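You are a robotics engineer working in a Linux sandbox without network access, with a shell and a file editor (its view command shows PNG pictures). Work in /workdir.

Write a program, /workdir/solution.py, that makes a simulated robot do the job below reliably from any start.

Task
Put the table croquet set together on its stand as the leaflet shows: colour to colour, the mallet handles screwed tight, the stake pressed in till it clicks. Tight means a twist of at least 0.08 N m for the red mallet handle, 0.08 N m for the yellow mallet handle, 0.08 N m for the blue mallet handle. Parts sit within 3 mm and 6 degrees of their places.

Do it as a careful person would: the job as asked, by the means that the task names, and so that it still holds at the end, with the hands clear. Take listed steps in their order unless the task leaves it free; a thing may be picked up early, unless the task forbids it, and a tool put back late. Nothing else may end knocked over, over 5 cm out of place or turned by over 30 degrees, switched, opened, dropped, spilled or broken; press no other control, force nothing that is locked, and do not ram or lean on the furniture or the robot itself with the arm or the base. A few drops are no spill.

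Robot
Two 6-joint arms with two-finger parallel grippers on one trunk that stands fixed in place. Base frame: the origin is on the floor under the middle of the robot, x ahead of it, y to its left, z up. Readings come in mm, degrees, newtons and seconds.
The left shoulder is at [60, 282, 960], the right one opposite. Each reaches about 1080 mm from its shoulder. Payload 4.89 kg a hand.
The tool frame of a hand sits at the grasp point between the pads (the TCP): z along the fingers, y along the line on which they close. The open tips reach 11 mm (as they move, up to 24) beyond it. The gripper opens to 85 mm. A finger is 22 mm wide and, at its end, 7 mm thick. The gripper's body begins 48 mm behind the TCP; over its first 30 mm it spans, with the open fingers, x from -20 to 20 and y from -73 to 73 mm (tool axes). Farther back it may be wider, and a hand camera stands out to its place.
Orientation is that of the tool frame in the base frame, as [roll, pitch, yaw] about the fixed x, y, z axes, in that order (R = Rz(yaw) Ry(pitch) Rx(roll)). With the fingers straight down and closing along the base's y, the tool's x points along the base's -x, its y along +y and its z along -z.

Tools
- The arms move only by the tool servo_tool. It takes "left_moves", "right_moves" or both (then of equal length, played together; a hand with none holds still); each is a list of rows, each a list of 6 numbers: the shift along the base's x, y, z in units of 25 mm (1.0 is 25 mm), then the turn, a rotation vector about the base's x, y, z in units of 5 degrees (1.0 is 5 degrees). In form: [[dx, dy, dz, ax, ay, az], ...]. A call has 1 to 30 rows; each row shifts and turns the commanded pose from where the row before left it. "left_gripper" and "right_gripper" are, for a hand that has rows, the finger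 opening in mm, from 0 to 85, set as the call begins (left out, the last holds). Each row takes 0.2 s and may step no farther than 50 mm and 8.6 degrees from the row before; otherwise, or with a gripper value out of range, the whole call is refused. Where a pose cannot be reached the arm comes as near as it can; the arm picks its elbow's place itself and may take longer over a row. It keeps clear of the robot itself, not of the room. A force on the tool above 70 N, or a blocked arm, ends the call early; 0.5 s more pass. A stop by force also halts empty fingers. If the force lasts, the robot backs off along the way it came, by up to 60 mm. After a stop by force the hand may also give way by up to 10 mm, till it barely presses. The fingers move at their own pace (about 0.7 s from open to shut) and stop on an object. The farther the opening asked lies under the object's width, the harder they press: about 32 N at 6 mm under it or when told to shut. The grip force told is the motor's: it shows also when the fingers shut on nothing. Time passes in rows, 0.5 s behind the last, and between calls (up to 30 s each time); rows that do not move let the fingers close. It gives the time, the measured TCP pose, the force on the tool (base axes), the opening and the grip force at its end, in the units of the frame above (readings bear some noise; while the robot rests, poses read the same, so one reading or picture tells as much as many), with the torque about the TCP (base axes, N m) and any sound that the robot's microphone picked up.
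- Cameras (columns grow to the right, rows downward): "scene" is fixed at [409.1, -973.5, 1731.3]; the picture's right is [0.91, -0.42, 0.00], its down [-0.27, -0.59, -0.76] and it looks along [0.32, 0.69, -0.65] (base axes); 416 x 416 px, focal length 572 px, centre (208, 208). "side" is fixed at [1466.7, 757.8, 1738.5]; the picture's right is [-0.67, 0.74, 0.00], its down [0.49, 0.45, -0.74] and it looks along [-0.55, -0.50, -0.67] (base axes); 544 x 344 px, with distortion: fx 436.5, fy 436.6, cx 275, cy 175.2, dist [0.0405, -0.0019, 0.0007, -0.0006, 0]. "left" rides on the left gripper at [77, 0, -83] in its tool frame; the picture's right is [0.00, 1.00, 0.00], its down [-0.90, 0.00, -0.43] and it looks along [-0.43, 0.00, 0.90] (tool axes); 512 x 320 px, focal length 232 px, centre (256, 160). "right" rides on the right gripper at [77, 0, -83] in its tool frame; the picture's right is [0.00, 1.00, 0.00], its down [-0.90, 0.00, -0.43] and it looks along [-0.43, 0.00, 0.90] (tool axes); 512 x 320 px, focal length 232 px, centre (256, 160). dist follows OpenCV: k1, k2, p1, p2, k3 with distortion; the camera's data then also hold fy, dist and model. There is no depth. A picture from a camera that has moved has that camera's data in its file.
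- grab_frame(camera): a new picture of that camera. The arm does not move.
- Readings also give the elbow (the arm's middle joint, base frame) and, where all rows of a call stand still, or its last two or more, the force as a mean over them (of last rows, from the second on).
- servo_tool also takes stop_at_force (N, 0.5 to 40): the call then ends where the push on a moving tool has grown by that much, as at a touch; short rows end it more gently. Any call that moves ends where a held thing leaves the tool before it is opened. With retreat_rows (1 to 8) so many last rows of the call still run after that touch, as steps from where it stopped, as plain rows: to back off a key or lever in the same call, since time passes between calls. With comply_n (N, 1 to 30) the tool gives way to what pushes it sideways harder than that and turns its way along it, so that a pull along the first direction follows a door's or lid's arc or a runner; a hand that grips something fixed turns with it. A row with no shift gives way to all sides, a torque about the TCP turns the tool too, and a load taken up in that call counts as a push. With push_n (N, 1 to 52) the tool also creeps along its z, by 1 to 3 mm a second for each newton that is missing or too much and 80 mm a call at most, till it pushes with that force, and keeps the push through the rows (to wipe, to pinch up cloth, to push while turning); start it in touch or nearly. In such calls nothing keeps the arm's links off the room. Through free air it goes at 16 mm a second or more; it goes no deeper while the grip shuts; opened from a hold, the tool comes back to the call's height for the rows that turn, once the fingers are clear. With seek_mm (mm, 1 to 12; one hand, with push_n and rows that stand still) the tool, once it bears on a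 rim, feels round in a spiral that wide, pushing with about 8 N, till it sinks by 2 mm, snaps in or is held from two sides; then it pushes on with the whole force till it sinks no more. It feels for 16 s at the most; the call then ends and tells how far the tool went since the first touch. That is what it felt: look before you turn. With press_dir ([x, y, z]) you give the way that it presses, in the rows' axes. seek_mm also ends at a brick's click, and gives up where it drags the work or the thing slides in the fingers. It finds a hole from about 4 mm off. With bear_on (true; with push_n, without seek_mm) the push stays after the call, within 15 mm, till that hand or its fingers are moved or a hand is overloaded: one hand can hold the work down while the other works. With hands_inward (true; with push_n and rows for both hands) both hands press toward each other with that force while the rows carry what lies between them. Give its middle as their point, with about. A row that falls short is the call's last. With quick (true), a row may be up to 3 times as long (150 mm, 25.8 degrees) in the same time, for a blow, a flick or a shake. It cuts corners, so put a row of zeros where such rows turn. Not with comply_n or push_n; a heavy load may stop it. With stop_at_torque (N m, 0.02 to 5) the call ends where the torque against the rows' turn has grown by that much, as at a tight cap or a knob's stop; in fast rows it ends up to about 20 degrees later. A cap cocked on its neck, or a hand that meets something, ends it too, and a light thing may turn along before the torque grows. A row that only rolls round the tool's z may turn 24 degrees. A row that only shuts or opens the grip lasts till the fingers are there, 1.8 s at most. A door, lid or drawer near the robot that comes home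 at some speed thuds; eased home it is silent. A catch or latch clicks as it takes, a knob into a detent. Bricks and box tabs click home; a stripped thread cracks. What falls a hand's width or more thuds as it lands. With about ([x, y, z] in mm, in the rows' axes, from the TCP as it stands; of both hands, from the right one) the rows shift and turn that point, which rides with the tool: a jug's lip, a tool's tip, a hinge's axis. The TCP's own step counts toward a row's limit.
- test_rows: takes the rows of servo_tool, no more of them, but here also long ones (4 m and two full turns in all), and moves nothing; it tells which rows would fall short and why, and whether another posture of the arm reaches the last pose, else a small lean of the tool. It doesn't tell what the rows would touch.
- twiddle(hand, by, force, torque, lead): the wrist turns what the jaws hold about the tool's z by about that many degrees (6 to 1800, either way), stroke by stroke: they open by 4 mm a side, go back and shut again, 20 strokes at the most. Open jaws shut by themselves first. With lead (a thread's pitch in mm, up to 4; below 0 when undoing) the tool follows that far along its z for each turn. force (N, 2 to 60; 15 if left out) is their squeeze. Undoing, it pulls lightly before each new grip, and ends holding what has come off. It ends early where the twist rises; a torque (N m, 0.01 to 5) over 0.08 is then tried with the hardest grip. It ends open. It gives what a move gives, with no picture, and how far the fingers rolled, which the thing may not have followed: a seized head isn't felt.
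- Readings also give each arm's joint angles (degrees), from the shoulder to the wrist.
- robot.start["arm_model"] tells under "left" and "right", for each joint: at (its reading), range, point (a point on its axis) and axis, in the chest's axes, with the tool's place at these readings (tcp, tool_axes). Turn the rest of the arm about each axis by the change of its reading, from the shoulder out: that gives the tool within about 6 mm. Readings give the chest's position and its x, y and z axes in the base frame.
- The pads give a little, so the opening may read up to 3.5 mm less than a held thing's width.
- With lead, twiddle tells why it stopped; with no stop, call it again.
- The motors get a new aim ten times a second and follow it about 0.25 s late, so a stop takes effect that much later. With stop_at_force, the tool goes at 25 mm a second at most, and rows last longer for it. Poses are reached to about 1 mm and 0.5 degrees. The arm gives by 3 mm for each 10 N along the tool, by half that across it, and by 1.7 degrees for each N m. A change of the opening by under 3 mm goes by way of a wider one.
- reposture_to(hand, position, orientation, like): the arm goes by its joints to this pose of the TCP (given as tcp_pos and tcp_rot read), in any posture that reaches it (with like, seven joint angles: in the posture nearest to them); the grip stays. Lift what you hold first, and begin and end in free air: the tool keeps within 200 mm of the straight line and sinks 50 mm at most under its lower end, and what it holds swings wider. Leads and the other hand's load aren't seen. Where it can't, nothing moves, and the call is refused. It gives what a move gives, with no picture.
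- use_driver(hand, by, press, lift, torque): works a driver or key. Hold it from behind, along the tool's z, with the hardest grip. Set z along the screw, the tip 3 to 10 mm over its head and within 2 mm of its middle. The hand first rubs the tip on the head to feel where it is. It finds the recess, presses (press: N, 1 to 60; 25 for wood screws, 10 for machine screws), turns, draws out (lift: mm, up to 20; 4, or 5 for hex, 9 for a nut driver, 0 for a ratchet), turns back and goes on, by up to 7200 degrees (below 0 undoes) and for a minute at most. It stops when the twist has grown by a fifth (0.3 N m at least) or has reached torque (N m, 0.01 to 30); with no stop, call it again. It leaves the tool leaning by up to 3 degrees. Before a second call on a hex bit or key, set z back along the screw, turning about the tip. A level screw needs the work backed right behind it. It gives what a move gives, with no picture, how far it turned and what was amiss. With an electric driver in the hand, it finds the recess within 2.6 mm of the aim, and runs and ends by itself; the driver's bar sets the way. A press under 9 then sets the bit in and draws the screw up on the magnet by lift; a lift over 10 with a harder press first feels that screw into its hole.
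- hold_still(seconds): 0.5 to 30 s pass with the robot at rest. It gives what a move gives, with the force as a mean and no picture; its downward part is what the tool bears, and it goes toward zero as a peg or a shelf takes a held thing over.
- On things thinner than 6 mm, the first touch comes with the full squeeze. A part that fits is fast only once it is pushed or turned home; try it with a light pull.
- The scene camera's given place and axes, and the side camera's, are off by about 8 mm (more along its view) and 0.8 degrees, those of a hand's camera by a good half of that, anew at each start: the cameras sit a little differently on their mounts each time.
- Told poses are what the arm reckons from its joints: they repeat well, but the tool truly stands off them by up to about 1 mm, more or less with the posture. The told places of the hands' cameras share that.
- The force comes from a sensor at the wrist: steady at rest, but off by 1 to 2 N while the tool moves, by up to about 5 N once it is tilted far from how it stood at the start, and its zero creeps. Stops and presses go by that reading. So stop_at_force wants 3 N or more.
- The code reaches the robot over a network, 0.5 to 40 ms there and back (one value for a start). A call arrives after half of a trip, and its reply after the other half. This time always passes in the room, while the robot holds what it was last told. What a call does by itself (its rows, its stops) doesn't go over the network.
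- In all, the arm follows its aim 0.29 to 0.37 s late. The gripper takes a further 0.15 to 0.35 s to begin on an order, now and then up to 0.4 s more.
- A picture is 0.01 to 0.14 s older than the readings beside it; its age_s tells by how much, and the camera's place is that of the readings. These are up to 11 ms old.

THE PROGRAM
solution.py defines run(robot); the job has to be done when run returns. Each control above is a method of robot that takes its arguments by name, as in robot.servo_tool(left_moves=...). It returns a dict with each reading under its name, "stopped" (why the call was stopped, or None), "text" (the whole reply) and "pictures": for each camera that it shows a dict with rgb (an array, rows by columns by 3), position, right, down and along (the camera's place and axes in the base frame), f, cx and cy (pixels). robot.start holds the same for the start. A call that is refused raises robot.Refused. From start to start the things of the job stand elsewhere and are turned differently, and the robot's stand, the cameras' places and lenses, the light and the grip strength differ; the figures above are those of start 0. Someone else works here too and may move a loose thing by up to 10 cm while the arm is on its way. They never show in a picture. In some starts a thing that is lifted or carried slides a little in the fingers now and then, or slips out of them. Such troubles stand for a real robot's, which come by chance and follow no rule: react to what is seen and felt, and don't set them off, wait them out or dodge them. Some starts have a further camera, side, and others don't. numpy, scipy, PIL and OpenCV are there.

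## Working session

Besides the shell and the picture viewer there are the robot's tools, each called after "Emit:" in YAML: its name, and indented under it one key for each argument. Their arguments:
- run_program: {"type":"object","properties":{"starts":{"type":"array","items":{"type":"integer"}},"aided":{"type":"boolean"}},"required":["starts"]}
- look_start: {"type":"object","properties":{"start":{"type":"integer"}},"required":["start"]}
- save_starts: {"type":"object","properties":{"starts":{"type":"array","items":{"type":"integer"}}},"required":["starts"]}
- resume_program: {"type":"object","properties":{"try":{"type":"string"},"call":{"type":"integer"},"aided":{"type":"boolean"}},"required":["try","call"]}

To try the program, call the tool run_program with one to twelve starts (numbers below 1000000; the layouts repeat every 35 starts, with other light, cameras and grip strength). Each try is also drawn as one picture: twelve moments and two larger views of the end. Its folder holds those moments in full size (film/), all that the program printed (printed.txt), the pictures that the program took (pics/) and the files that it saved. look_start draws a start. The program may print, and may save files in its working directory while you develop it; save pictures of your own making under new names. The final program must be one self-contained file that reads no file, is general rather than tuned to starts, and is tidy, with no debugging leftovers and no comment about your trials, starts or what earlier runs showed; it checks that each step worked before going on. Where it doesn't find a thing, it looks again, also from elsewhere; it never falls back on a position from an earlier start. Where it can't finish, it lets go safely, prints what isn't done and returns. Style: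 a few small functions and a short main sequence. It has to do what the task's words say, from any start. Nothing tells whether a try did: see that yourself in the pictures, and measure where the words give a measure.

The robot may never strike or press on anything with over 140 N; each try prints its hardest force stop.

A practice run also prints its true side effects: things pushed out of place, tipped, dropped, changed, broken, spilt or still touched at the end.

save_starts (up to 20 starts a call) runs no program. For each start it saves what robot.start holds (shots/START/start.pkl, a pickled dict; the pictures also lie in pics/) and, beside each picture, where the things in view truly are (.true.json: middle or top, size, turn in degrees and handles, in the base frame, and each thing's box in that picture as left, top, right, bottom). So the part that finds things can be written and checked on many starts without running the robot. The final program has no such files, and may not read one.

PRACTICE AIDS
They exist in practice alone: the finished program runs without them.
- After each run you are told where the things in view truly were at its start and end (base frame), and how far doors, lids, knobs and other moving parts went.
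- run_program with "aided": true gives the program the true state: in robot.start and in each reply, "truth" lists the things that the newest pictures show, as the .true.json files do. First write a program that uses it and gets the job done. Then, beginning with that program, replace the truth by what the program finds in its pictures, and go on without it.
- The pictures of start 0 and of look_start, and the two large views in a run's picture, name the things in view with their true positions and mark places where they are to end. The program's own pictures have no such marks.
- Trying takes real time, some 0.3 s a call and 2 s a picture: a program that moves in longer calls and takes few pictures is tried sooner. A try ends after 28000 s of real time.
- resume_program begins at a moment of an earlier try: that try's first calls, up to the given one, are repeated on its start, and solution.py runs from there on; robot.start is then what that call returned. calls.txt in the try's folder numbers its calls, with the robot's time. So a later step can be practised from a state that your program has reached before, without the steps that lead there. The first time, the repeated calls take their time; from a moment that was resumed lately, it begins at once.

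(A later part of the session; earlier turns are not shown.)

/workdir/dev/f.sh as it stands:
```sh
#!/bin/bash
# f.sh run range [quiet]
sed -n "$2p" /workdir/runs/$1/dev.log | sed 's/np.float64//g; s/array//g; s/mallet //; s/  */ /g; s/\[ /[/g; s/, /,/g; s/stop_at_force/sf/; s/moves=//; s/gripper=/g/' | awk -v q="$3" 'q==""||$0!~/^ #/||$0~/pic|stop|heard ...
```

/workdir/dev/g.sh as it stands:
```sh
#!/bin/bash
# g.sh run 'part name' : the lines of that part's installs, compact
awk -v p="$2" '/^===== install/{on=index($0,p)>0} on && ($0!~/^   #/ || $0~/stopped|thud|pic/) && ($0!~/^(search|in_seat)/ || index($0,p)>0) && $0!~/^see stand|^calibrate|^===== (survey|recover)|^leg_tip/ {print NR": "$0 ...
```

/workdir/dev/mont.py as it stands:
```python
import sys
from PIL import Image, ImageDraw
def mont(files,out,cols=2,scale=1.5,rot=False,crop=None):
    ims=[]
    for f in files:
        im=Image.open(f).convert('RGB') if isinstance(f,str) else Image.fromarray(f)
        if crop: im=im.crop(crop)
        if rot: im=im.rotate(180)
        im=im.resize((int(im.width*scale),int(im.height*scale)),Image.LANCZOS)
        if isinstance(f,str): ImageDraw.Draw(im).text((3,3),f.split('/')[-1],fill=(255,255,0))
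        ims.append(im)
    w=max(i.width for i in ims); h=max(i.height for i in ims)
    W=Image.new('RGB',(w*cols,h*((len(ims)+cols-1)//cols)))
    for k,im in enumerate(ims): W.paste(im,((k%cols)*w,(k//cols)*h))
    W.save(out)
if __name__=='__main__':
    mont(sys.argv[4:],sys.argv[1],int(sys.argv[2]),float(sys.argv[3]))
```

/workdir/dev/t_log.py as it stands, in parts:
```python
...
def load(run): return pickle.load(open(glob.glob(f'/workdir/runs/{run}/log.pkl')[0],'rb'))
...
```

```bash
cd /workdir/dev; cat src/b_vision.py
```

```text
# ------------------------------------------------------------------ seeing

def ramp(value, width):
    return np.clip(0.5 + value / width, 0, 1).astype(np.float32)


def peaks(image, width):
    """How far an image rises in spots and lines that are narrower than a width."""
    return cv2.morphologyEx(image, cv2.MORPH_TOPHAT, np.ones((width, width), np.uint8))


def sample(image, pixels):
    flat = pixels.reshape(-1, 2).astype(np.float32)
    rows = np.vstack([flat, np.zeros((-len(flat) % 512, 2), np.float32)]).reshape(-1, 512, 2)
    values = cv2.remap(image, rows, None, cv2.INTER_LINEAR, borderMode=cv2.BORDER_REPLICATE)
    return values.reshape(-1, *image.shape[2:])[:len(flat)].reshape(pixels.shape[:-1] + image.shape[2:])


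def table_grid(pitch):
    """Points on the table top, as rows along x and columns along y."""
    x, y = np.meshgrid(*[np.arange(low, high, pitch) for low, high in WORK_AREA.T], indexing="ij")
    return np.stack([x, y, np.full(x.shape, TABLE)], -1)


class View:
    """A picture of a hand camera, with a map for each paint."""

    def __init__(self, picture, tool, opening, mount, tint=None):
        self.rgb = cv2.GaussianBlur(picture["rgb"].astype(np.float32), (0, 0), 0.6)
        self.focal, self.centre = picture["f"], np.array([picture["cx"], picture["cy"]]) - 0.5
        told = shift(*picture["position"])
        told[:3, :3] = Rotation.from_matrix(np.array([picture["right"], picture["down"], picture["along"]]).T).as_matrix()
        self.camera, self.tool = told @ mount, tool
        self.open = np.zeros(self.rgb.shape[:2], np.float32)
        self.open[3:-3, 3:-3] = 1
        for block in finger_blocks(opening) + [(0, 0, -60, 20, 70, 12)]:
            self.hide(carried(tool, slab(*block[3:5], 0.1, -block[5], block[5]) + block[:3]))
        light = np.log(self.rgb + 4)
        hue = light[..., :2] - light[..., 1:]
        self.tint = self.table_tint(hue) if tint is None else tint
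        a, b = np.moveaxis(np.float32(hue - self.tint), -1, 0)
        wire = int(np.clip(700 / max(self.camera[2, 3] - 830, 1), 2, 6))
        ridge = peaks(light[..., 2], 11)
        ridge -= 0.03 * cv2.medianBlur(np.uint8(100 * ridge.clip(0, 2)), 21)  # a speckled floor has no wires
        white = ramp(ridge - 0.08, 0.2) * ramp(0.25 - abs(b - 0.05), 0.15) * ramp(0.2 - abs(a), 0.15)
        shaded = ramp(peaks(-a, 11) - 0.1, 0.1) * ramp(0.3 - abs(b - 0.15), 0.15) * ramp(0.2 - abs(a - 0.05), 0.15)
        patches = cv2.dilate(cv2.blur(white, (4 * wire + 3,) * 2), np.ones((4 * wire + 3,) * 2, np.uint8))
        red, blue = a - 0.5 * b, -b - 0.5 * a
        self.paint = {
            "red": ramp(red - 0.5, 0.3),
            "yellow": ramp(b - 0.7 * a - 0.5, 0.3) * ramp(0.5 - a, 0.2),
            "blue": ramp(blue - 0.25, 0.3),
            "red band": np.maximum(ramp(red - 0.5, 0.3), ramp(peaks(red, 7) - 0.17, 0.15)),
            "blue band": np.maximum(ramp(blue - 0.25, 0.3), ramp(peaks(blue, 7) - 0.25, 0.2)),
            "wood": ramp(a - 0.07, 0.15),
            "table": ramp(0.06 - a, 0.1) * ramp(b - 0.05, 0.1) * ramp(light[..., 1] - 3.9, 0.3),
            "pale": ramp(b - 0.27 - 0.3 * a, 0.15) * ramp(0.85 - b, 0.2) * ramp(a - 0.08, 0.1),
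            "white": white * ramp(0.55 - patches, 0.1),
            "wire": np.maximum(white, shaded),
            "hole": ramp(peaks(-np.log(self.rgb.max(2) + 4), 29) - 0.3, 0.3)}
        self.paint["pale band"] = np.maximum(self.paint["pale"], ramp(peaks(light[..., 1], 9) - 0.15, 0.2))
        self.blot = {name: cv2.dilate(paint, np.ones((3, 3), np.uint8)) for name, paint in self.paint.items()}

    def table_tint(self, hue):
        """The camera's colour cast, from the green table top."""
        pixels = self.project(table_grid(10).reshape(-1, 3))
        hues = sample(hue, pixels[sample(self.open, pixels) > 0.9])
        green = hues[abs(hues[:, 0] - np.percentile(hues[:, 0], 25)) < 0.05]
        return np.median(green, 0) - (-0.05, 0.18)

    def project(self, points, camera=None):
        camera = self.camera if camera is None else camera
        local = (points - camera[:3, 3]) @ camera[:3, :3]
        return self.centre + self.focal * local[..., :2] / np.maximum(local[..., 2:], 5)

    def hide(self, points):
        """Leave out the part of the picture that a convex shape covers."""
        corners = cv2.convexHull(np.int32(self.project(points).round()))
        cv2.fillConvexPoly(self.open, corners, 0)
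        cv2.polylines(self.open, [corners], True, 0, 2)

    def without(self, parts):
        """This picture with some parts left out."""
        view = copy.copy(self)
        view.open = self.open.copy()
        for part in parts:
            for points, _ in part.pieces:
                view.hide(carried(part.pose, points))
        return view

    def spots(self, paint, height):
        """Points at a height over the work area that show a paint, about 3 mm apart."""
        rows, columns = np.nonzero(self.paint[paint] * self.open > 0.55)
        rays = np.c_[(np.c_[columns, rows] - self.centre) / self.focal, np.ones(len(rows))] @ self.camera[:3, :3].T
        rays = rays[rays[:, 2] < -0.4]
        points = self.camera[:3, 3] + rays * (height - self.camera[2, 3]) / rays[:, 2:]
        points = points[((points[:, :2] > WORK_AREA[0]) & (points[:, :2] < WORK_AREA[1])).all(1)]
        return points[np.unique((points[:, :2] / 3).round() @ (1000, 1), return_index=True)[1]]

    def outward(self, part, poses):
        """For poses of a round part, the way from its axis to the side that the camera sees."""
        way, axis = self.camera[:3, 3] - part.anchor(poses), poses[:, :3, 2]
        way -= axis * (way * axis).sum(1, keepdims=True)
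        return part.girth * way / (norm(way, axis=1, keepdims=True) + 1e-6)

    def edges(self, part, pose, camera, reach):
        """Points of a part's visible outlines with their normals, and how far out the picture has an edge (or nan)."""
        found = [np.zeros((0, 7))]
        covered = np.zeros(self.open.shape, np.float32)
        for points, paint in part.in_sight((inv(pose) @ camera)[:3, 3]):
            points, normals = outline(points, self.project(carried(pose, points), camera))
            pixels = self.project(carried(pose, points), camera)
            seen = sample(self.open, pixels + 2 * normals) * sample(self.open, pixels) - sample(covered, pixels + normals) > 0.9
            cv2.fillConvexPoly(covered, np.int32(16 * pixels), 1, shift=4)
            if seen.any():
                offset = self.nearest_edge(pixels[seen], normals[seen], paint, reach)
                found.append(np.c_[points[seen], normals[seen], (pixels * normals).sum(1)[seen] + offset, offset])
        return np.vstack(found)

    def nearest_edge(self, pixels, normals, paint, reach):
        """How far along each normal a paint ends in an edge of the picture (or nan)."""
        offsets = np.arange(-reach - 2, reach + 2.1, 0.5)
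        across = pixels[:, None] + offsets[:, None] * normals[:, None]
        inside, colour = sample(self.paint[paint], across), sample(self.rgb, across)
        slope = norm(colour[:, 5:-3] - colour[:, 3:-5], axis=2)
        gate = np.maximum(inside[:, :-8], inside[:, 2:-6]) * (1 - 0.7 * inside[:, 8:])
        peak = (slope >= np.roll(slope, 1, 1)) & (slope > np.roll(slope, -1, 1)) & (slope > 5) & (gate > 0.25)
        peak[:, [0, -1]] = False
        merit = peak * gate * np.sqrt(slope) * np.exp(-0.5 * (offsets[4:-4] / reach) ** 2)
        best, each = merit.argmax(1).clip(1, slope.shape[1] - 2), np.arange(len(pixels))
        before, at, after = (slope[each, best + i] for i in (-1, 0, 1))
        offset = offsets[4:-4][best] + 0.25 * (after - before) / np.maximum(2 * at - before - after, 1e-3)
        return np.where(merit.max(1) > 0, offset, np.nan)


def outline(points, pixels):
    """Evenly spread points on the outline of a convex shape, with its outward normals in the picture."""
    corners = cv2.convexHull(pixels.astype(np.float32), returnPoints=False).ravel()
    following = np.roll(corners, -1)
    sides = pixels[following] - pixels[corners]
    lengths = norm(sides, axis=1) + 1e-9
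    starts = np.r_[0, np.cumsum(lengths)]
    along = np.linspace(0, starts[-1], int(np.clip(starts[-1] / 2.5, 8, 200)), endpoint=False)
    k = np.searchsorted(starts, along, "right") - 1
    share = ((along - starts[k]) / lengths[k])[:, None]
    return points[corners[k]] * (1 - share) + points[following[k]] * share, sides[k, ::-1] * (1, -1) / lengths[k, None]


def fit(views, part, pose, pivot, spread, reaches=(9, 5, 2, 2), seen=None):
    """Move a part about a pivot till its outlines lie on the pictures' edges.

    spread holds the likely shifts and turns in the pivot's axes; six more free the camera's mount too.
    seen holds a first pose for each picture, where these differ. Gives the pose and the change of the mount."""
    spread = np.r_[spread, np.zeros(12 - len(spread))]
    free, local = np.eye(12)[spread > 0] * spread, inv(pivot) @ pose

    def unpack(x):
        x = x @ free
        return pivot @ shift(*x[:3]) @ turn(*x[3:6]) @ local, shift(*x[6:9]) @ turn(*x[9:])

    def misses(x):
        pose, mount = unpack(x)
        return np.concatenate([(view.project(carried(pose, e[:, :3]), view.camera @ mount) * e[:, 3:5]).sum(1) - e[:, 5]
                               for view, e in zip(views, edges)])

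    x, unit = np.zeros(len(free)), np.eye(len(free))
    for reach in reaches:
        pose, mount = unpack(x)
        edges = [view.edges(part, start, view.camera @ mount, reach) for view, start in zip(views, seen or [pose] * len(views))]
        edges, seen = [e[np.isfinite(e[:, 6])] for e in edges], None
        for _ in range(3):
            miss = misses(x)
            slopes = np.stack([(misses(x + 1e-3 * one) - miss) / 1e-3 for one in unit], 1)
            weighted = 0.4 * slopes.T / (1 + (miss / (0.25 * reach)) ** 2)
            x = x - np.linalg.solve(weighted @ slopes + unit, weighted @ miss + x)
    return unpack(x)


def painted(views, part, poses, wary=0.0):
    """For each pose, the share of a part's probes that show their paint; near pictures count more.

    wary is how much it counts against a pose that probes are out of sight in all pictures."""
    total, count, shown = np.zeros(len(poses)), np.zeros(len(poses)), np.zeros((len(part.probes), len(poses)))
    for view in views:
        points = carried(poses, np.array([point for point, _ in part.probes], float)) + view.outward(part, poses)[:, None]
        weight = np.minimum(1, 480 / norm(points[:, 0] - view.camera[:3, 3], axis=1)) ** 4
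        pixels = view.project(points).swapaxes(0, 1)
        seen = sample(view.open, pixels)
        total += weight * sum(seen[i] * sample(view.blot[paint], pixels[i]) for i, (_, paint) in enumerate(part.probes))
        count += weight * seen.sum(0)
        shown = np.maximum(shown, seen)
    return total / np.maximum(count, min(0.4 * len(part.probes), 5)) * (1 - wary * (1 - shown.mean(0)))


def match(views, part, pose):
    """How well a part at a pose agrees with the pictures, from 0 to 1."""
    offsets = np.concatenate([view.edges(part, pose, view.camera, 2)[:, 6] for view in views])
    return np.nansum(np.exp(-0.5 * offsets ** 2)) / max(len(offsets), 12) * painted(views, part, pose[None])[0]


def likeliest(views, part, poses, margin=0.07):
    """The pose that matches best and its score. The first stands unless another is clearly better."""
    scores = np.array([match(views, part, pose) for pose in poses])
    best = scores.argmax() if scores.max() > scores[0] + margin else 0
    return poses[best], scores[best]


def refine(views, part, pose):
    """The pose of a free part and its score, from a rough pose. It most likely lies or stands level."""
    pivot = shift(*part.anchor(pose))
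    if part.kind in ("stand", "ball"):
        return likeliest(views, part, [fit(views, part, pose, pivot, (8, 8, 0, 0, 0, 4) if part.kind == "stand" else (8, 8, 3, 0, 0, 0))[0]])
    axis = pose[:3, abs(pose[2, :3]).argmax()]
    tilt = np.cross(axis * np.sign(axis[2]), UP)
    level = pivot @ turn(*tilt / (norm(tilt) + 1e-9) * np.degrees(np.arcsin(norm(tilt)))) @ inv(pivot) @ pose
    if part.kind != "head" and pose[2, 2] > 0.9:
        tries = [(level, 0.4)] + [(pose, 6)] * (part.kind != "hoop")
        return likeliest(views, part, [fit(views, part, start, pivot, (6, 6, 0, sway, sway, 8))[0] for start, sway in tries], 0.15)
    tries = [(pose, 0.3), (pose, 8)] + [(level, 0.3)] * int(norm(tilt) > 0.02)
    tries += [(level @ shift(along), 0.3) for along in (-8, 8) if part.kind == "head"]      # a band may be taken for an end
    poses = [fit(views, part, start, pivot, (6, 6, 3, sway, sway, 8))[0] for start, sway in tries]
    return likeliest(views, part, [pose for pose in poses if part.points(pose)[:, 2].min() > TABLE - 6] or poses)


def shows_hole(view, pose):
    """Whether a mallet head has its hole on the face that a pose has it on."""
    middle, *sides = (sample(view.paint["hole"], view.project(carried(pose @ shift(x), lathe((3, 13))))).mean() for x in (0, -14, 14))
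    return middle - min(sides) > 0.4


def leg_tip(view, pose):
    """How far the nearer tip of a hoop, seen edge on, lies from where a pose has it: across the wire, then along it."""
    def wire(x, y):
        points = np.stack(np.broadcast_arrays(x * np.sign((inv(pose) @ view.camera)[0, 3]), y, 0), -1)
        return sample(view.paint["wire"], view.project(carried(pose, points)))

    offsets, stretch = np.arange(-9, 9.1, 0.25)[:, None], np.arange(0.5, 4, 0.5)
    centred = sum(weight * wire(10 + 2 * stretch, offsets / 2 + y) for y, weight in ((-2.4, -1), (-1.2, 1), (1.2, 1), (2.4, -1)))
    across = offsets[centred.mean(1).argmax(), 0] / 2 if centred.mean(1).max() > 0.6 else 0
    ending = (wire(23.5 + offsets - stretch, across) - wire(23.5 + offsets + stretch, across)).mean(1)
    along = offsets[ending.argmax(), 0] if ending.max() > 0.7 else 0
    return along * np.sign((inv(pose) @ view.camera)[0, 3]), across, 0


def over(stand, points, margin=0):
    return (abs(carried(inv(stand), points)[..., :2]) < np.add((135, 77.5), margin)).all(-1)


def guesses(views, part, stand, doubt, count=6):
    """Rough poses at which a part's probes show their paints, the best and least doubtful first, apart from each other."""
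    anchor, paint = part.probes[0]
    poses = [np.zeros((0, 4, 4))]
    for view, (attitude, height, yaws) in itertools.product(views, part.rests):
        spots = view.spots(paint, TABLE + height)
        if stand is not None:
            raised = view.spots(paint, TABLE + height + 18)
            spots = np.vstack([spots[~over(stand, spots)], raised[over(stand, raised)]])
        if len(spots):
            spots = spots[::1 + len(spots) * yaws // 25000]
            turned = np.tile(spins(yaws) @ attitude @ shift(*-np.array(anchor)), (len(spots), 1, 1))
            turned[:, :3, 3] += np.repeat(spots, yaws, 0)
            turned[:, :3, 3] -= view.outward(part, turned)
            poses.append(turned[np.argsort(-painted([view], part, turned, 0.6))[:600]])
    poses = np.concatenate(poses)
    if not len(poses):
        return
    share, middles = painted(views, part, poses, 0.6), part.centre(poses)
    merit = (share > 0.35) * (1 + share - 0.5 * doubt(poses))
    for _ in range(count):
        best = merit.argmax()
        if merit[best] <= 0:
            return
        yield poses[best]
        merit[norm(middles - middles[best], axis=1) < 14] = 0
```

```bash
cd /workdir/dev; cat src/d_find.py
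```

```text
# ------------------------------------------------------------------ finding things

POSTS = {"left": ((680, 100), (800, 300), (680, 480)), "right": ((680, -100), (820, -300), (680, -450))}
SURE, FAIR = 0.4, 0.3       # scores for a thing that may be anywhere and for one that is expected


def scan(bench, offset):
    """For each arm, pictures of its half of the table from above."""
    return {arm: [photograph(bench, arm, shift(*np.add(post, offset), 1090) @ DOWN) for post in POSTS[arm.side]]
            for arm in bench.arms}


def photograph(bench, arm, pose):
    bench.travel(arm, pose, opening=0)
    return arm.view()


def nearest_views(views, point):
    far = [norm(view.camera[:3, 3] - point) + 1000 * (1 - sample(view.open, view.project(point[None]))[0]) for view in views]
    return [view for view, distance in zip(views, far) if distance < 1.75 * min(far)]


def enough(part):
    """The score from which a part counts as found. Thin wire shows poorly from afar."""
    return FAIR if part.kind == "hoop" else SURE


def search(bench, views, part):
    """The best pose at which pictures show a part, and its score."""
    def doubt(poses):
        """For lying on its side, for a place that misled before, and for standing where no rack holds it up."""
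        middles, standing = part.centre(poses), upright(poses)
        misled = np.any([norm(middles - point, axis=-1) < 20 for kind, point in bench.mirages if kind == part.kind], 0)
        if part.kind in ("handle", "stake"):    # the stand has wood and all the colours side by side
            misled = misled | over(bench.stand.pose, middles.reshape(-1, 3)).reshape(standing.shape)
        racked = bench.rack is None or norm(middles - bench.rack, axis=-1) < 270
        return 0.2 * ~standing + 0.4 * misled + {"hoop": 5, "stake": 0.3}.get(part.kind, 0) * (standing > racked)

    stand = None if part is bench.stand else bench.stand.pose
    return max((refine(nearest_views(views, part.anchor(guess)), part, guess) for guess in guesses(views, part, stand, doubt)),
               key=lambda found: (found[1] > enough(part), found[1] - doubt(found[0])), default=(None, 0))


def calibrate(bench, arm, far):
    """Find how a hand's camera sits on its mount, from far and near pictures of the stand."""
    stand = bench.stand
    views = far + [bench.look(arm, stand.pose[:3, 3], 270, yaw) for yaw in (-75, 75)]
    seen = [max(search(bench, [view], stand), refine([view], stand, stand.pose), key=lambda found: found[1]) for view in views]
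    seen = [pose if score > FAIR else stand.pose for pose, score in seen]
    pose, change = fit(views, stand, stand.pose, stand.pose, (12, 12, 0, 0, 0, 3, 5, 5, 7, 0.7, 0.7, 0.7), (12, 6, 3, 2, 2), seen)
    for view in views:
        view.camera = view.camera @ change
    scores = [match([view], stand, pose) for view in views]
    if min(max(scores[:-2]), *scores[-2:]) < 0.45:
        raise Trouble("the pictures of the stand disagree")
    arm.mount, arm.calibrated, stand.pose = change, True, pose


def survey(bench, wanted):
    """Find the stand and the loose parts; look again from elsewhere while a wanted one is missing."""
    missing = [part for part in bench.parts if not part.mounted]
    for offset in ((0, 0), (-30, 70), (30, -70)):
        pictures = scan(bench, offset + bench.random.uniform(-15, 15, 2))
        views = sum(pictures.values(), [])
        pose, score = max((search(bench, [view], bench.stand) for view in views), key=lambda found: found[1])
        if score < FAIR:
            continue
        bench.set_stand(pose)
        for arm, far in pictures.items():
            if not arm.calibrated:
                calibrate(bench, arm, far)
        missing = find_parts(bench, views, missing)
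        bench.room = free_room(bench, views)
        review(bench, views)
        if not set(missing) & set(wanted):
            return
    raise Trouble("it was not found")


def find_parts(bench, views, parts):
    """Find parts, the big ones first, leaving out of the pictures what is explained. Gives those not found."""
    for part in parts:
        part.pose = None
    for part in parts:
        pose, score = in_seat(bench, nearest_views(views, bench.seat(part)[:3, 3]), part)
        if score > SURE and part.kind != "head":
            part.pose, part.mounted = pose, True
    views = [view.without(bench.known()) for view in views]
    loose = [part for part in parts if not part.mounted]
    for part in sorted(loose, key=lambda part: part.kind in ("ball", "stake", "hoop")):
        pose, score = search(bench, views, part)
        if score > enough(part):
            part.pose = pose
            views = [view.without([part]) for view in views]
            if part.kind in ("head", "ball", "handle"):     # hoops and the stake are too easily mistaken from afar
                bench.set_loose(part, pose)
            if bench.rack is None and part.kind == "handle":
                bench.rack = part.centre()
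    hoops = [part for part in bench.parts if part.kind == "hoop" and not part.mounted]
    poses = sorted((hoop.pose for hoop in hoops), key=lambda pose: 1e9 if pose is None else norm(step(pose, bench.stand.pose)[0]))
    for hoop, pose in zip(hoops, poses):
        hoop.pose = pose
    return [part for part in bench.parts if part.pose is None]


def review(bench, views):
    """Put balls and hoops back on the list that no longer show in their seats."""
    for part in bench.parts:
        if part.done and part.kind in ("ball", "hoop"):
            part.done = in_seat(bench, nearest_views(views, part.centre()), part)[1] > 0.2


def free_room(bench, views):
    """For each 5 mm cell of the table, the distance to the nearest thing or edge, the stand aside."""
    grid = table_grid(5)
    free = np.max([sample(view.paint["table"] * view.open, view.project(grid)) for view in views], 0) > 0.5
    free = free & (grid[..., 0] < bench.walls[0]) | over(bench.stand.pose, grid, 12)
    free = cv2.morphologyEx(np.uint8(free), cv2.MORPH_CLOSE, np.ones((2, 2), np.uint8))
    edge = int(np.median(free.argmax(0)))
    free[max(edge - 5, 0):edge + 2] = 1     # a corner of the stand may stand out a little over the near edge
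    for part in bench.known():
        if not part.mounted:
            spheres = beads(part.blocks)
            middles = carried(part.pose, spheres[:, :3])
            free[(norm(grid[..., None, :2] - middles[:, :2], axis=-1) < spheres[:, 3] + 2).any(-1)] = 0
    return 5 * cv2.distanceTransform(np.pad(free, 1), cv2.DIST_L2, 5)[1:-1, 1:-1]


def see(bench, view, part):
    """Take the place of the stand or of a loose part from a close picture. It may have been moved a little way."""
    rest = view.without([other for other in bench.known() if other is not part])
    probes = carried(part.pose, np.array([point for point, _ in part.probes], float))
    if part is bench.stand and sample(rest.open, rest.project(probes)).sum() < 6:       # only a corner of it shows
        return bench.set_stand(fit([rest], part, part.pose, part.pose, (3, 3, 0, 0, 0, 0.5), (6, 3, 2))[0])
    pose, score = refine([rest if part is bench.stand else view], part, part.pose)
    if score < 0.55:
        found, better = search(bench, [rest], part)
        if better > score + 0.05 and norm(part.centre(found) - part.centre()) < 140:
            pose, score = found, better
    if score < FAIR + 0.05:
        bench.mirages.append((part.kind, part.centre()))
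        raise Trouble(f"the {part.kind} is not where it was")
    if part is bench.stand:
        bench.set_stand(pose)
    else:
        bench.set_loose(part, pose)


def locate(bench, part):
    """Take the height and the slant of a loose part from close pictures from two sides. Gives the pictures."""
    arm, views, seen = bench.nearest_arm(part.centre()), [], []
    for yaw in (-60, 60):
        views.append(bench.look(arm, part.centre(), 220, yaw))
        see(bench, views[-1], part)
        seen.append(part.pose)
    part.pose = fit(views, part, part.pose, shift(*part.centre()), (10, 10, 10, 8, 8, 8), (5, 4, 2, 2), seen)[0]
    return views


def see_load(arm, view):
    """Take from a picture how a part sits between the fingers. Most likely it has not slid."""
    part, hold = arm.load
    pinch, pose = view.tool @ shift(z=10), view.tool @ inv(hold)
    along, _, height = (hold @ shift(z=20))[:3, 3]
    if part.kind == "hoop" and abs(along) > 12:     # held by a leg, it may have swung about that
        leg = pose @ shift(21 * np.sign(along), 0, height)
        starts = [leg @ turn(z=swung) @ inv(leg) @ pose for swung in (0, -20, 20, -40, 40)]
        part.pose, score = likeliest([view], part, [fit([view], part, start, leg, (1, 1, 3, 3, 3, 10), (8, 4, 2, 2))[0] for start in starts])
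        if score < 0.05:
            raise Trouble("it does not show between the fingers")
    elif part.kind == "hoop":
        part.pose = pose @ shift(*leg_tip(view, pose))
    else:
        turns = np.array((0.3, 1, 0.7)) * (part.kind != "ball")
        poses = [fit([view], part, pose, pinch, (1, 0.4, 1, *turns), (4, 2, 2))[0]]
        for slid, swung in itertools.product((0, 9, 20) if part.girth else (0, 9), (0, -8, 8) if turns.any() else (0,)):
            start = pinch @ shift(z=slid) @ turn(y=swung) @ inv(pinch) @ pose
            poses.append(fit([view], part, start, pinch, (2, 0.4, 4, *turns * (1, 4, 2)), (10, 5, 2, 2))[0])
        pose, score = likeliest([view], part, poses, 0.13)
        part.pose = pose if score > FAIR else poses[0]
    arm.load = part, inv(part.pose) @ view.tool


def in_seat(bench, views, part):
    """The pose and score of a part in its seat, moved only as the seat lets it."""
    snug = (0.5, 0.5, 0.5, 0.3, 0.3, 0.5)
    ways = {"head": [(shift(), (1, *snug[1:]), 3)] + [(shift(3 * s, 0, 4) @ turn(y=-8 * s), (2, 1, 1, 0.3, 1, 0.5), 5) for s in (-1, 1)],
            "handle": [(shift(z=-9), snug, 3), (shift(), (0.5, 0.5, 1, 2, 2, 0), 12)],
            "hoop": [(turn(x=lean), (0.5, 0.5, 0.5, 4, 0.5, 0.5), 5) for lean in (0, -5, 5)],
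            "stake": [(shift(), snug, 3), (shift(z=8), (0.5, 0.5, 3, 1, 1, 0), 6)]}.get(part.kind, [(shift(), snug, 2)])
    seat = bench.seat(part)
    views = [view.without([other for other in bench.known() if other is not part and
                           norm(other.centre() - view.camera[:3, 3]) < norm(part.centre(seat) - view.camera[:3, 3])]) for view in views]
    return likeliest(views, part, [fit(views, part, seat @ start, seat, spread, (reach, 2, 2))[0] for start, spread, reach in ways])


def check(bench, view, part):
    """Make sure from a close picture that a part is in its seat. Gives its pose in the seat's frame."""
    see(bench, view, bench.stand)
    part.pose, score = in_seat(bench, [view], part)
    part.mounted = score > FAIR and (part.kind != "head" or shows_hole(view, part.pose) and angle(part.pose[:3, 2], UP) < 4)
    if not part.mounted:
        raise Trouble("it does not sit in its place")
    return inv(bench.seat(part)) @ part.pose
```

```bash
cd /workdir/dev; W=170 ./g.sh 035_start226 'blue ball' | head -60
```

```text
221: ===== install blue ball real 462
222: plan blue ball left hold [-0. 0. 13.] z [0.0,0.0,-1.0] w 32 o 50 
(pic 33) 225: search blue ball [] 
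226: see TROUBLE the ball is not where it was [0.0]
227: study TROUBLE the ball is not where it was [0.0]
228: grasp TROUBLE the ball is not where it was [0.0]
229: FAILED the ball is not where it was
(pic 34 35 36 37 38 39) 254: search blue ball [0.06,0.0] [854. 100. 780.] tilt 0 
(pic 40 41 42 43 44 45) 280: search blue ball [0.0] [816. 139. 778.] tilt 0 
(pic 46 47 48 49 50 51) 301: search blue ball [0.06,0.03] [854. 101. 779.] tilt 0 
304: FAILED it was not found
306: ===== install blue ball real 607
(pic 52 53 54 55 56 57) 329: search blue ball [0.06,0.02] [856. 106. 777.] tilt 0 
(pic 58 59 60 61 62 63) 355: search blue ball [0.03] [848. 106. 777.] tilt 0 
(pic 64 65 66 67 68 69) 376: search blue ball [0.1,0.04] [855. 96. 777.] tilt 0 
379: FAILED it was not found
381: real time 754 cpu 71
```

```bash
cd /workdir/dev; W=200 ./f.sh 035_start226 1,230 | grep -v '^search\|^in_seat' | cut -c1-150 | head -150; cat /workdir/runs/035_start226/printed.txt | tail -20; ls /workdir/runs/035_start226
```

```text
===== install red head real 1
===== survey real 1
 #1 t2 L1 Lg0.0 -> [551.9,321.1,1034.2] [180,0,180] F [-0.1,0.2,0.0] o 0.0
 #2 t6 L14 -> [683.7,93.4,1089.9] [180,0,180] F [0.2,-0.1,-0.2] o 0.0
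 #3 pic 0 left
 #4 t9 L12 -> [804.0,293.2,1090.1] [-180,0,180] F [0.1,0.3,-0.4] o 0.0
 #5 pic 1 left
 #6 t12 L12 -> [684.5,473.2,1090.4] [-180,0,180] F [0.2,-0.3,-0.5] o 0.0
 #7 pic 2 left
 #8 t14 R1 Rg0.0 -> [528.2,-187.6,1081.0] [180,0,180] F [0.0,-0.4,-0.4] o 0.0
 #9 t17 R10 -> [684.0,-106.9,1090.0] [180,0,180] F [-0.6,-0.2,-0.6] o 0.0
 #10 pic 3 right
 #11 t20 R13 -> [824.3,-305.8,1090.1] [180,0,180] F [-0.1,-0.2,-0.6] o 0.0
 #12 pic 4 right
 #13 t23 R11 -> [683.5,-457.0,1090.2] [180,0,180] F [-0.2,-0.4,0.3] o 0.0
 #14 pic 5 right
 #15 t31 L23 -> [838.4,45.9,909.8] [180,0,79] F [0.6,0.3,-0.6] o 0.0
 #16 pic 6 left
 #17 t37 L24 -> [829.5,27.4,910.0] [-180,0,-131] F [0.2,0.9,-0.2] o 0.0
 #18 pic 7 left
calibrate left [6.6 -2.7 13. ] [-0.48,-0.16,0.14] [2.8s]
 #19 t44 L23 -> [659.1,459.5,1090.1] [180,0,180] F [0.5,0.0,-0.3] o 0.0
 #20 t50 R25 -> [789.5,35.2,903.2] [165,4,136] F [-0.1,0.0,0.0] o 0.0
 #21 pic 8 right
 #22 t56 R24 -> [800.1,16.0,903.0] [-165,4,-73] F [-0.2,0.9,0.0] o 0.0
 #23 pic 9 right
calibrate right [-1.3 -0.5 4.6] [0.34,-0.01,-0.24] [2.4s]
plan red head left hold [12. -0. 20.8] z [-0.5,0.0,-0.87] w 26 o 44 
 #24 t75 L13 Lg44.0 -> [669.3,511.7,845.0] [-176,22,-108] F [0.5,-0.7,-1.2] o 43.5
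 #25 pic 10 left
see red head [0.73] at [686. 544. 758.] err [0.3 0.7 0. ] tilt 8.6/9 dyaw 0.1 
 #26 t77 L4 -> [674.6,521.9,817.3] [-176,22,-108] F [0.2,-0.8,-2.0] o 43.5
 #27 t80 L5 sf=6 -> [682.3,535.1,780.5] [-176,22,-108] F [0.0,-0.5,-1.4] o 43.5
 #28 t81 L1 Lg0.0 -> [682.3,535.2,780.5] [-176,22,-108] F [0.3,-0.6,-1.3] o 25.9
grasp red head tare 2.0 o 25.9 
 #29 t83 L5 -> [682.2,535.1,808.0] [-176,22,-108] F [-0.1,-0.5,-2.5] o 25.9
 #30 t84 L3 -> [681.9,535.2,825.2] [-176,22,-108] F [0.1,-0.6,-2.5] o 25.9
 #31 t90 R25 -> [660.5,-460.9,1090.6] [180,0,-180] F [0.1,-0.1,-0.4] o 0.0
 #32 t95 L22 -> [724.1,59.7,838.9] [-180,30,-158] F [0.1,-0.1,-2.3] o 25.9
 #33 pic 11 left
see_load [0.32] at [735. 64. 818.] err [-0.4 0.1 0.4] tilt 0.5/0 dyaw -0.2 hold [-11.5 -0.3 20.4] 
see stand [0.56] at [837. 52. 758.] err [1.7 0.7 0. ] dyaw 0.5 
 #34 t97 L4 -> [725.7,61.7,816.3] [180,30,-159] F [0.8,-0.1,-2.5] o 25.9
 #35 t98 L3 -> [726.0,60.8,815.0] [180,31,-159] F [0.5,0.1,-2.5] o 25.9
 #36 t99 L3 -> [726.1,61.3,815.9] [-180,31,-159] F [0.4,-0.4,-2.5] o 25.9
 #37 t101 L7 sf=8 -> [725.5,61.1,796.1] [180,30,-159] F [-2.8,-1.4,-1.1] o 25.9
 #38 t102 L1 Lg34.0 -> [726.4,61.5,796.0] [180,30,-159] F [0.8,-0.2,-2.2] o 33.9
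 #39 t104 L6 -> [693.0,48.5,856.4] [180,30,-159] F [0.7,-0.4,-2.7] o 33.9
 #40 pic 12 left
see stand [0.64] at [837. 52. 758.] err [1.2 0.9 0. ] dyaw 0.5 
===== install yellow head real 204
plan yellow head left hold [0. 5.4 20.3] z [-0.0,-0.26,-0.97] w 66 o 84 
 #41 t109 L21 Lg84.0 -> [804.9,489.5,848.6] [-180,15,-131] F [0.0,-0.6,-1.5] o 84.5
 #42 pic 13 left
see yellow head [0.83] at [821. 507. 761.] err [-0.3 0.6 -0.3] tilt 0.0/0 dyaw -0.0 
 #43 t111 L4 -> [810.0,494.9,819.9] [180,15,-131] F [0.4,-0.4,-0.8] o 84.5
 #44 t114 L5 sf=6 -> [817.4,502.4,781.1] [180,15,-131] F [0.4,-0.5,-1.4] o 84.5
 #45 t116 L1 Lg0.0 -> [817.4,502.3,781.3] [180,15,-131] F [1.2,-0.3,-1.3] o 65.9
grasp yellow head tare 0.8 o 65.9 
 #46 t118 L5 -> [817.8,502.4,808.9] [180,15,-131] F [0.0,-0.2,-2.4] o 65.9
 #47 t119 L3 -> [817.4,502.0,826.1] [180,15,-131] F [0.4,-0.1,-2.2] o 65.9
 #48 t124 L20 -> [817.1,102.7,838.2] [-180,15,112] F [0.3,1.0,-0.7] o 65.9
 #49 pic 14 left
see_load [0.75] at [819. 99. 818.] err [-0.3 0.5 -0.3] tilt 0.4/0 dyaw -0.6 hold [-0.1 4.5 20.5] 
see stand [0.79] at [835. 51. 758.] err [-0.8 0.2 0. ] dyaw 0.4 
 #50 t126 L4 -> [815.5,102.3,815.7] [180,15,112] F [0.6,0.4,-0.3] o 65.9
 #51 t128 L7 sf=8 -> [815.1,102.1,797.2] [180,16,112] F [0.7,0.3,-1.0] o 65.9
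 #52 t129 L1 Lg74.0 -> [815.1,102.1,797.2] [180,16,112] F [0.8,0.5,-0.7] o 74.9
 #53 t131 L6 -> [808.5,119.4,864.4] [180,16,112] F [0.3,0.1,-0.6] o 74.9
 #54 pic 15 left
see stand [0.72] at [836. 51. 758.] err [-0.4 0. 0. ] dyaw 0.5 
===== install blue head real 247
plan blue head left hold [-0. 0. 24.] z [0.0,0.0,-1.0] w 26 o 44 
 #55 t132 L1 Lg44.0 -> [808.5,119.4,864.4] [180,16,112] F [0.6,0.1,-0.7] o 43.5
 #56 t137 L20 -> [826.6,268.5,849.9] [-180,0,-124] F [0.6,-0.3,-0.9] o 43.5
 #57 pic 16 left
see blue head [0.76] at [827. 270. 758.] err [-0.1 0.2 -0. ] tilt 6.8/8 dyaw 0.0 
 #58 t139 L4 -> [824.2,263.3,821.7] [178,7,-124] F [0.3,-0.2,-0.3] o 43.5
 #59 t141 L5 sf=6 -> [825.8,267.5,781.4] [178,7,-124] F [0.4,-0.5,-0.4] o 43.5
 #60 t144 L1 Lg0.0 -> [826.0,267.5,781.7] [178,6,-124] F [0.5,-0.3,-0.7] o 25.9
grasp blue head tare 0.3 o 25.9 
 #61 t145 L5 -> [826.0,267.6,809.6] [178,6,-124] F [0.1,-0.2,-1.9] o 25.9
 #62 t146 L3 -> [826.2,267.7,826.7] [178,6,-124] F [0.4,-0.4,-1.5] o 25.9
 #63 t149 L9 -> [899.2,129.7,842.0] [180,0,-159] F [0.2,0.4,-1.0] o 25.9
 #64 pic 17 left
see_load [0.6] at [899. 130. 818.] err [-1. -0. 0.5] tilt 1.3/1 dyaw -0.7 hold [0.6 -0.3 23.5] 
see stand [0.86] at [835. 51. 758.] err [-1. -0.1 0. ] dyaw 0.4 
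 #65 t151 L4 -> [899.2,129.1,818.5] [180,-1,-159] F [0.6,0.0,-0.7] o 25.9
 #66 t153 L7 sf=8 -> [899.1,129.7,799.5] [180,-1,-159] F [0.6,0.1,-0.6] o 25.9
 #67 t155 L1 Lg34.0 -> [899.1,129.7,799.4] [180,-1,-159] F [0.5,0.1,-0.4] o 33.9
 #68 t156 L6 -> [900.8,130.3,869.4] [180,-1,-159] F [0.9,0.0,-0.8] o 33.9
 #69 pic 18 left
see stand [0.88] at [835. 51. 758.] err [-1. 0. 0.] dyaw 0.4 
===== install red ball real 285
===== survey real 285
 #70 t158 L1 Lg0.0 -> [900.8,130.3,869.4] [180,-1,-159] F [0.2,0.1,-0.7] o 0.0
 #71 t162 L16 -> [664.5,85.0,1090.9] [-180,0,-180] F [0.8,0.0,-0.4] o 0.0
 #72 pic 19 left
 #73 t165 L12 -> [787.0,284.7,1089.6] [-180,0,-180] F [0.3,-0.3,-0.5] o 0.0
 #74 pic 20 left
 #75 t168 L12 -> [666.6,465.5,1089.6] [180,0,-180] F [0.9,-0.4,-0.7] o 0.0
 #76 pic 21 left
 #77 t172 R17 -> [666.1,-113.7,1090.2] [-180,0,180] F [0.3,-0.3,0.0] o 0.0
 #78 pic 22 right
 #79 t176 R13 -> [806.4,-315.2,1089.8] [180,0,-180] F [0.1,0.2,-0.1] o 0.0
 #80 pic 23 right
 #81 t179 R11 -> [665.3,-463.9,1090.2] [180,0,180] F [0.6,0.5,-0.7] o 0.0
 #82 pic 24 right
best_slide (([-60.,15.,0.]),([0.,0.,0.])) 
plan stand left hold [-0. 50. 45.] z [0.0,0.0,-1.0] w 35.6 o 53.6 
 #83 t196 L22 Lg53.6 -> [818.6,98.9,855.3] [180,0,-159] F [0.5,0.5,-0.3] o 54.1
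 #84 pic 25 left
see stand [0.85] at [835. 51. 758.] err [-1. 0.1 0. ] dyaw 0.4 
 #85 t198 L4 -> [817.1,97.7,825.7] [180,0,-159] F [0.8,-0.2,0.0] o 54.1
 #86 t201 L5 sf=6 -> [816.0,97.6,785.0] [180,0,-158] F [1.1,0.4,0.0] o 54.1
 #87 t203 L1 Lg0.0 -> [815.8,97.7,785.2] [-180,0,-158] F [-0.4,-1.6,-0.2] o 35.5
grasp stand tare -0.0 o 35.5 
 #88 t205 L5 sf=25 -> [803.6,102.5,785.4] [-180,0,-158] F [4.3,-0.8,-0.5] o 35.5
 #89 t207 L5 sf=25 -> [787.2,105.8,785.3] [-180,0,-158] F [5.9,-1.2,1.5] o 35.5
 #90 t208 L5 sf=25 -> [772.0,109.0,785.0] [180,0,-159] F [5.9,-0.2,0.9] o 35.5
 #91 t210 L5 sf=25 -> [755.7,113.3,785.2] [-180,0,-159] F [5.5,-0.6,-0.7] o 35.5
 #92 t211 L1 Lg47.6 -> [754.6,113.0,785.1] [180,0,-159] F [1.1,0.2,-0.3] o 48.3
 #93 t213 L6 -> [754.3,112.7,854.8] [180,0,-159] F [0.7,-0.6,-0.6] o 48.3
 #94 pic 26 left
see stand [0.82] at [775. 68. 758.] err [-0.8 -0.3 -0.1] dyaw 0.3 
plan red ball left hold [-3.4 0. 12.6] z [0.26,0.0,-0.97] w 32 o 50 
 #95 t216 L11 -> [935.1,225.5,836.6] [-180,15,-180] F [0.6,0.1,-1.4] o 48.3
 #96 pic 27 left
see red ball [0.99] at [958. 226. 754.] err [1.6 0.6 -2. ] 
 #97 t218 L4 -> [943.5,225.4,805.3] [180,15,180] F [0.6,0.1,-1.1] o 48.3
 #98 t221 L5 sf=6 -> [954.5,225.8,766.6] [180,15,-180] F [0.8,0.0,-0.6] o 48.0
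 #99 t222 L1 Lg0.0 -> [954.5,225.7,766.6] [180,15,-180] F [0.6,0.1,-0.7] o 31.7
grasp red ball tare 1.1 o 31.7 
 #100 t224 L5 -> [954.1,225.9,794.4] [180,15,-180] F [0.8,0.2,-1.6] o 31.7
 #101 t225 L3 -> [954.5,225.2,811.6] [180,15,-180] F [0.9,-0.1,-1.8] o 31.7
 #102 t230 L19 -> [695.5,30.8,836.6] [180,0,172] F [0.9,0.3,-0.2] o 31.7
 #103 pic 28 left
see_load [0.87] at [696. 31. 825.] err [0.5 -0. -1.2] hold [-0.1 -0.1 11.8] 
see stand [0.82] at [776. 68. 758.] err [-0.4 0.1 -0.1] dyaw 0.4 
 #104 t231 L4 -> [695.9,30.3,812.2] [180,0,172] F [0.6,0.9,-0.1] o 31.7
 #105 t234 L8 sf=5 -> [696.1,30.1,790.2] [180,0,172] F [0.8,0.4,-0.2] o 31.7
 #106 t235 L1 Lg40.0 -> [696.2,30.2,790.2] [-180,0,172] F [0.7,0.6,0.0] o 40.0
 #107 t237 L6 -> [696.4,30.6,860.3] [-180,0,172] F [0.2,0.4,-0.1] o 40.0
 #108 pic 29 left
see stand [0.84] at [776. 68. 758.] err [-0.3 -0.1 -0.1] dyaw 0.4 
===== install yellow ball real 426
plan yellow ball left hold [-2.9 -1.7 12.6] z [0.22,0.13,-0.97] w 32 o 50 
 #109 t242 L20 Lg50.0 -> [730.7,455.6,843.9] [180,15,-150] F [0.6,-0.4,-1.7] o 49.9
 #110 pic 30 left
see yellow ball [0.94] at [751. 466. 761.] err [1.6 1.2 -2.6] 
blue ball: the ball is not where it was
blue ball: it was not found
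ABORT it was not found
calls.txt
dev.log
film
film.png
log.pkl
pics
printed.txt
solution.py
```

```bash
cd /workdir/dev; cat tail_log.py; cat t_log.py | head -60; cat v1.py
```

```text
# ---- DEV logging
import pickle as _pk, time as _time, traceback as _tb
np.set_printoptions(suppress=True, precision=1, linewidth=220)
_LOG = dict(views=[], notes=[]); _F = open('dev.log', 'w', buffering=1); _T0 = _time.time()
def note(*a): print(*a, file=_F)
class Spy:
    def __init__(s, robot): s.robot, s.start, s.Refused, s.n, s.truth = robot, robot.start, robot.Refused, 0, robot.start.get('truth')
    def __getattr__(s, name):
        def call(**kw):
            s.n += 1
            try: r = getattr(s.robot, name)(**kw)
            except s.robot.Refused as e: note('   REFUSED', name, e); raise
            h = kw.get('hand') or kw.get('camera') or ('left' if 'left_moves' in kw else 'right')
            if name == 'grab_frame':
                s.truth = r.get('truth'); note(f'   #{s.n} pic {len(_LOG["views"])} {h}')
            else:
                opt = {k: (len(v) if 'moves' in k else round(v, 2) if isinstance(v, float) else v) for k, v in kw.items() if k != 'hand'}
                extra = [l[:200] for l in r['text'].split('\n') if l and not l.startswith(('t:', 'left_', 'right_', 'chest', 'left joints', 'right joints'))]
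                note(f'   #{s.n} t{r["t"]:.0f}', '' if name == 'servo_tool' else name, *[f'{k}={v}'.replace('left_', 'L').replace('right_', 'R') for k, v in opt.items()], '->', r[h + '_tcp_pos'], [round(x) for x in r[h + '_tcp_rot']], 'F', r[h + '_force'], 'o', r[h + '_opening'], *extra)
            return r
        return call
_view = Arm.view
def _logged_view(self):
    v = _view(self)
    pic = self.readings['pictures'][self.side]
    v.index = len(_LOG['views'])
    _LOG['views'].append(dict(pic={k: pic[k] for k in ('rgb', 'position', 'right', 'down', 'along', 'f', 'cx', 'cy')}, tool=self.pose, opening=self.opening, mount=self.mount, tint=self.tint, side=self.side,
                              truth=self.robot.truth, load=self.load and (self.load[0].name, self.load[1]), poses={p.name: p.pose for p in [_B[0].stand, *_B[0].parts]}))
    return v
Arm.view = _logged_view
_B = []
_init = Bench.__init__
def _bench_init(self, robot): _init(self, robot); _B.append(self)
Bench.__init__ = _bench_init
def logged(main):
    def run(robot):
        try: main(Spy(robot))
        except _Abort: pass
        except Exception: note(_tb.format_exc()); print(_tb.format_exc()[-600:])
        finally:
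            note('real time', round(_time.time() - _T0), 'cpu', round(_time.process_time()))
            _LOG['mounts'] = {a.side: a.mount for a in _B[0].arms}
            _pk.dump(_LOG, open('log.pkl', 'wb'))
    return run
import sys,time,pickle,glob
import numpy as np
np.set_printoptions(suppress=True,precision=1,linewidth=200,legacy='1.25')
exec(''.join(open(f).read() for f in sorted(glob.glob('/workdir/dev/src/*.py'))))
from mont import mont
def load(run): return pickle.load(open(glob.glob(f'/workdir/runs/{run}/log.pkl')[0],'rb'))
def getview(L,i,final=False):
    v=L['views'][i]; return View(v['pic'],v['tool'],v['opening'],L['mounts'][v['side']] if final else v['mount'],v['tint'])
def draw(v,items,scale=2,dim=True):
    im=v.rgb*(0.6+0.4*v.open[...,None]) if dim else v.rgb.copy()
    im=cv2.resize(im.clip(0,255).astype(np.uint8),None,fx=scale,fy=scale,interpolation=cv2.INTER_CUBIC)
    for part,pose in items:
        for P,_ in part.pieces:
            h=cv2.convexHull(v.project(carried(pose,P)).astype(np.float32)); cv2.polylines(im,[np.int32(((h+.5)*scale-.5).clip(-2000,4000)*16)],True,(255,0,255),1,cv2.LINE_AA,4)
    return im
def paints(v):
    P=v.paint; im=np.zeros(v.rgb.shape)
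    for k,c in dict(table=(0,70,0),wood=(60,30,0),pale=(200,140,100),red=(255,0,0),yellow=(255,255,0),blue=(0,60,255),white=(255,255,255)).items():
        m=P[k][...,None]; im=im*(1-m)+m*c
    return im.astype(np.uint8)
def alltruth(L,idx=None):
    d={}
    for i,v in enumerate(L['views']):
        if idx is None or i in idx:
            for t in v['truth'] or []: d[(t['name'],tuple(t['centre']))]=t
    return list(d.values())
def tname(part): return {'ball':part.name.replace('ball','croquet ball'),'hoop':'wire hoop','stake':'striped stake','stand':'croquet stand'}.get(part.kind,part.name)
def terr(part,pose,T):
    c=part.centre(pose)+(0,0,8*(part.kind=='stand')); C=[t for t in T if t['name']==tname(part)]
    if not C: return None,None
    t=min(C,key=lambda t:norm(c-t['centre'])); return c-t['centre'],t
PARTS={p.name:p for p in [make_stand(),*make_parts()]}
def crop(v,items,point,r=70,scale=3,h=None):
    c=v.project(np.array([point],float))[0]; h=h or r; x,y=int(np.clip(c[0],r,512-r)),int(np.clip(c[1],h,320-h))
    return draw(v,items,scale,False)[scale*(y-h):scale*(y+h),scale*(x-r):scale*(x+r)]
from t_log import *
from PIL import Image
L=load(sys.argv[1]); ims=[]
for i in map(int,sys.argv[2:]):
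    v=getview(L,i); R=L['views'][i]
    items=[(PARTS[n],p) for n,p in R['poses'].items() if p is not None]
    im=draw(v,items if 0 else [],1,False); cv2.putText(im,str(i),(5,20),0,0.7,(255,255,255),2); ims.append(im)
while len(ims)%3: ims.append(0*ims[0])
Image.fromarray(np.vstack([np.hstack(ims[k:k+3]) for k in range(0,len(ims),3)])).save('/tmp/a.png')
```

```bash
cd /workdir/dev; W=160 ./f.sh 035_start226 198,226; python3 - <<'E'
from t_log import *
L=load('035_start226')
last=None
for i,v in enumerate(L['views'][:42]):
    T=[(t['name'][:12],t['centre']) for t in v['truth'] or [] if 'blue croquet ball' in t['name'] or 'board' in t['name']]
    if T and T!=last: print(i,T)
    last=T or last
E
python3 v1.py 035_start226 2 10 13 21 30 33
```

```text
plan yellow ball left hold [-2.9 -1.7 12.6] z [0.22,0.13,-0.97] w 32 o 50 
 #109 t242 L20 Lg50.0 -> [730.7,455.6,843.9] [180,15,-150] F [0.6,-0.4,-1.7] o 49.9
 #110 pic 30 left
see yellow ball [0.94] at [751. 466. 761.] err [1.6 1.2 -2.6] 
 #111 t243 L4 -> [738.8,459.4,812.7] [-180,15,-150] F [0.4,0.0,-0.8] o 49.9
 #112 t246 L5 sf=6 -> [747.9,464.1,775.0] [180,15,-150] F [-1.2,-1.0,2.1] o 50.6
 #113 t247 L1 Lg0.0 -> [747.7,465.3,777.4] [180,15,-150] F [-1.5,1.0,7.6] o 31.7 heard: thud
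grasp yellow ball tare 0.8 o 31.7 
 #114 t249 L5 -> [747.7,464.5,801.6] [180,15,-150] F [0.5,-0.3,-1.7] o 31.7 heard: thud
 #115 t251 L4 -> [747.7,465.3,822.8] [179,15,-150] F [0.7,-0.2,-1.9] o 31.7
 #116 t255 L19 -> [775.1,64.0,837.9] [180,15,172] F [0.5,0.5,-0.9] o 31.7
 #117 pic 31 left
see_load [0.6] at [778. 63. 823.] err [1.3 -0.7 -1.4] hold [-2.7 1.9 15.3] 
see stand [0.82] at [776. 68. 758.] err [-0.5 0. -0.1] dyaw 0.4 
 #118 t257 L4 -> [774.4,63.7,815.1] [179,15,171] F [0.3,0.3,-1.2] o 31.7
 #119 t258 L3 -> [774.9,62.6,814.9] [180,15,171] F [0.3,0.1,-1.1] o 31.7
 #120 t259 L3 -> [774.6,63.1,815.4] [180,15,171] F [0.1,0.4,-1.2] o 31.7
 #121 t262 L8 sf=5 -> [774.5,63.6,794.9] [180,15,171] F [1.1,0.4,-0.8] o 31.7
 #122 t263 L1 Lg40.0 -> [774.5,63.6,794.9] [180,15,171] F [0.9,0.2,-0.7] o 40.0
 #123 t265 L6 -> [756.5,65.3,862.3] [180,15,171] F [0.8,0.5,-1.4] o 40.0
 #124 pic 32 left
see stand [0.78] at [775. 68. 758.] err [-0.8 -0.2 -0.1] dyaw 0.3 
in_seat yellow ball [0.86] [-0.1 0.2 -0.2] lean -0.0 at [777. 62. 778.] err [-0.7 0.3 -0.3] 
===== install blue ball real 462
plan blue ball left hold [-0. 0. 13.] z [0.0,0.0,-1.0] w 32 o 50 
 #125 t269 L18 Lg50.0 -> [671.2,415.5,846.7] [-180,0,-180] F [0.9,0.0,-0.5] o 49.9
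 #126 pic 33 left
search blue ball [] 
see TROUBLE the ball is not where it was [0.0]

0 [('blue croquet', [671.0, 414.0, 764.0])]
1 [('blue croquet', [671.0, 414.0, 764.0]), ('croquet part', [820.0, 413.0, 746.0])]
4 [('blue croquet', [671.0, 414.0, 764.0]), ('croquet part', [825.0, -240.0, 751.0])]
5 [('blue croquet', [671.0, 414.0, 764.0]), ('croquet part', [820.0, 413.0, 746.0])]
6 [('blue croquet', [671.0, 414.0, 764.0]), ('croquet part', [825.0, -240.0, 751.0])]
10 [('blue croquet', [671.0, 414.0, 764.0]), ('croquet part', [820.0, 413.0, 746.0])]
11 [('blue croquet', [671.0, 414.0, 764.0]), ('croquet part', [825.0, -240.0, 751.0])]
13 [('blue croquet', [671.0, 414.0, 764.0]), ('croquet part', [820.0, 413.0, 746.0])]
19 [('blue croquet', [671.0, 414.0, 764.0]), ('croquet part', [825.0, -240.0, 751.0])]
20 [('blue croquet', [671.0, 414.0, 764.0]), ('croquet part', [820.0, 413.0, 746.0])]
23 [('blue croquet', [671.0, 414.0, 764.0]), ('croquet part', [825.0, -240.0, 751.0])]
24 [('blue croquet', [671.0, 414.0, 764.0]), ('croquet part', [820.0, 413.0, 746.0])]
28 [('blue croquet', [671.0, 414.0, 764.0]), ('croquet part', [825.0, -240.0, 751.0])]
30 [('blue croquet', [671.0, 414.0, 764.0]), ('croquet part', [820.0, 413.0, 746.0])]
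31 [('blue croquet', [195.0, 381.0, 16.0]), ('croquet part', [825.0, -240.0, 751.0])]
33 [('blue croquet', [195.0, 381.0, 16.0]), ('croquet part', [825.0, 407.0, 746.0])]
34 [('blue croquet', [195.0, 381.0, 16.0]), ('croquet part', [825.0, -240.0, 751.0])]
35 [('blue croquet', [195.0, 381.0, 16.0]), ('croquet part', [825.0, 407.0, 746.0])]
38 [('blue croquet', [195.0, 381.0, 16.0]), ('croquet part', [825.0, -240.0, 751.0])]
39 [('blue croquet', [195.0, 381.0, 16.0]), ('croquet part', [825.0, 407.0, 746.0])]
40 [('blue croquet', [195.0, 381.0, 16.0]), ('croquet part', [825.0, -240.0, 751.0])]
41 [('blue croquet', [195.0, 381.0, 16.0]), ('croquet part', [825.0, 407.0, 746.0])]
```

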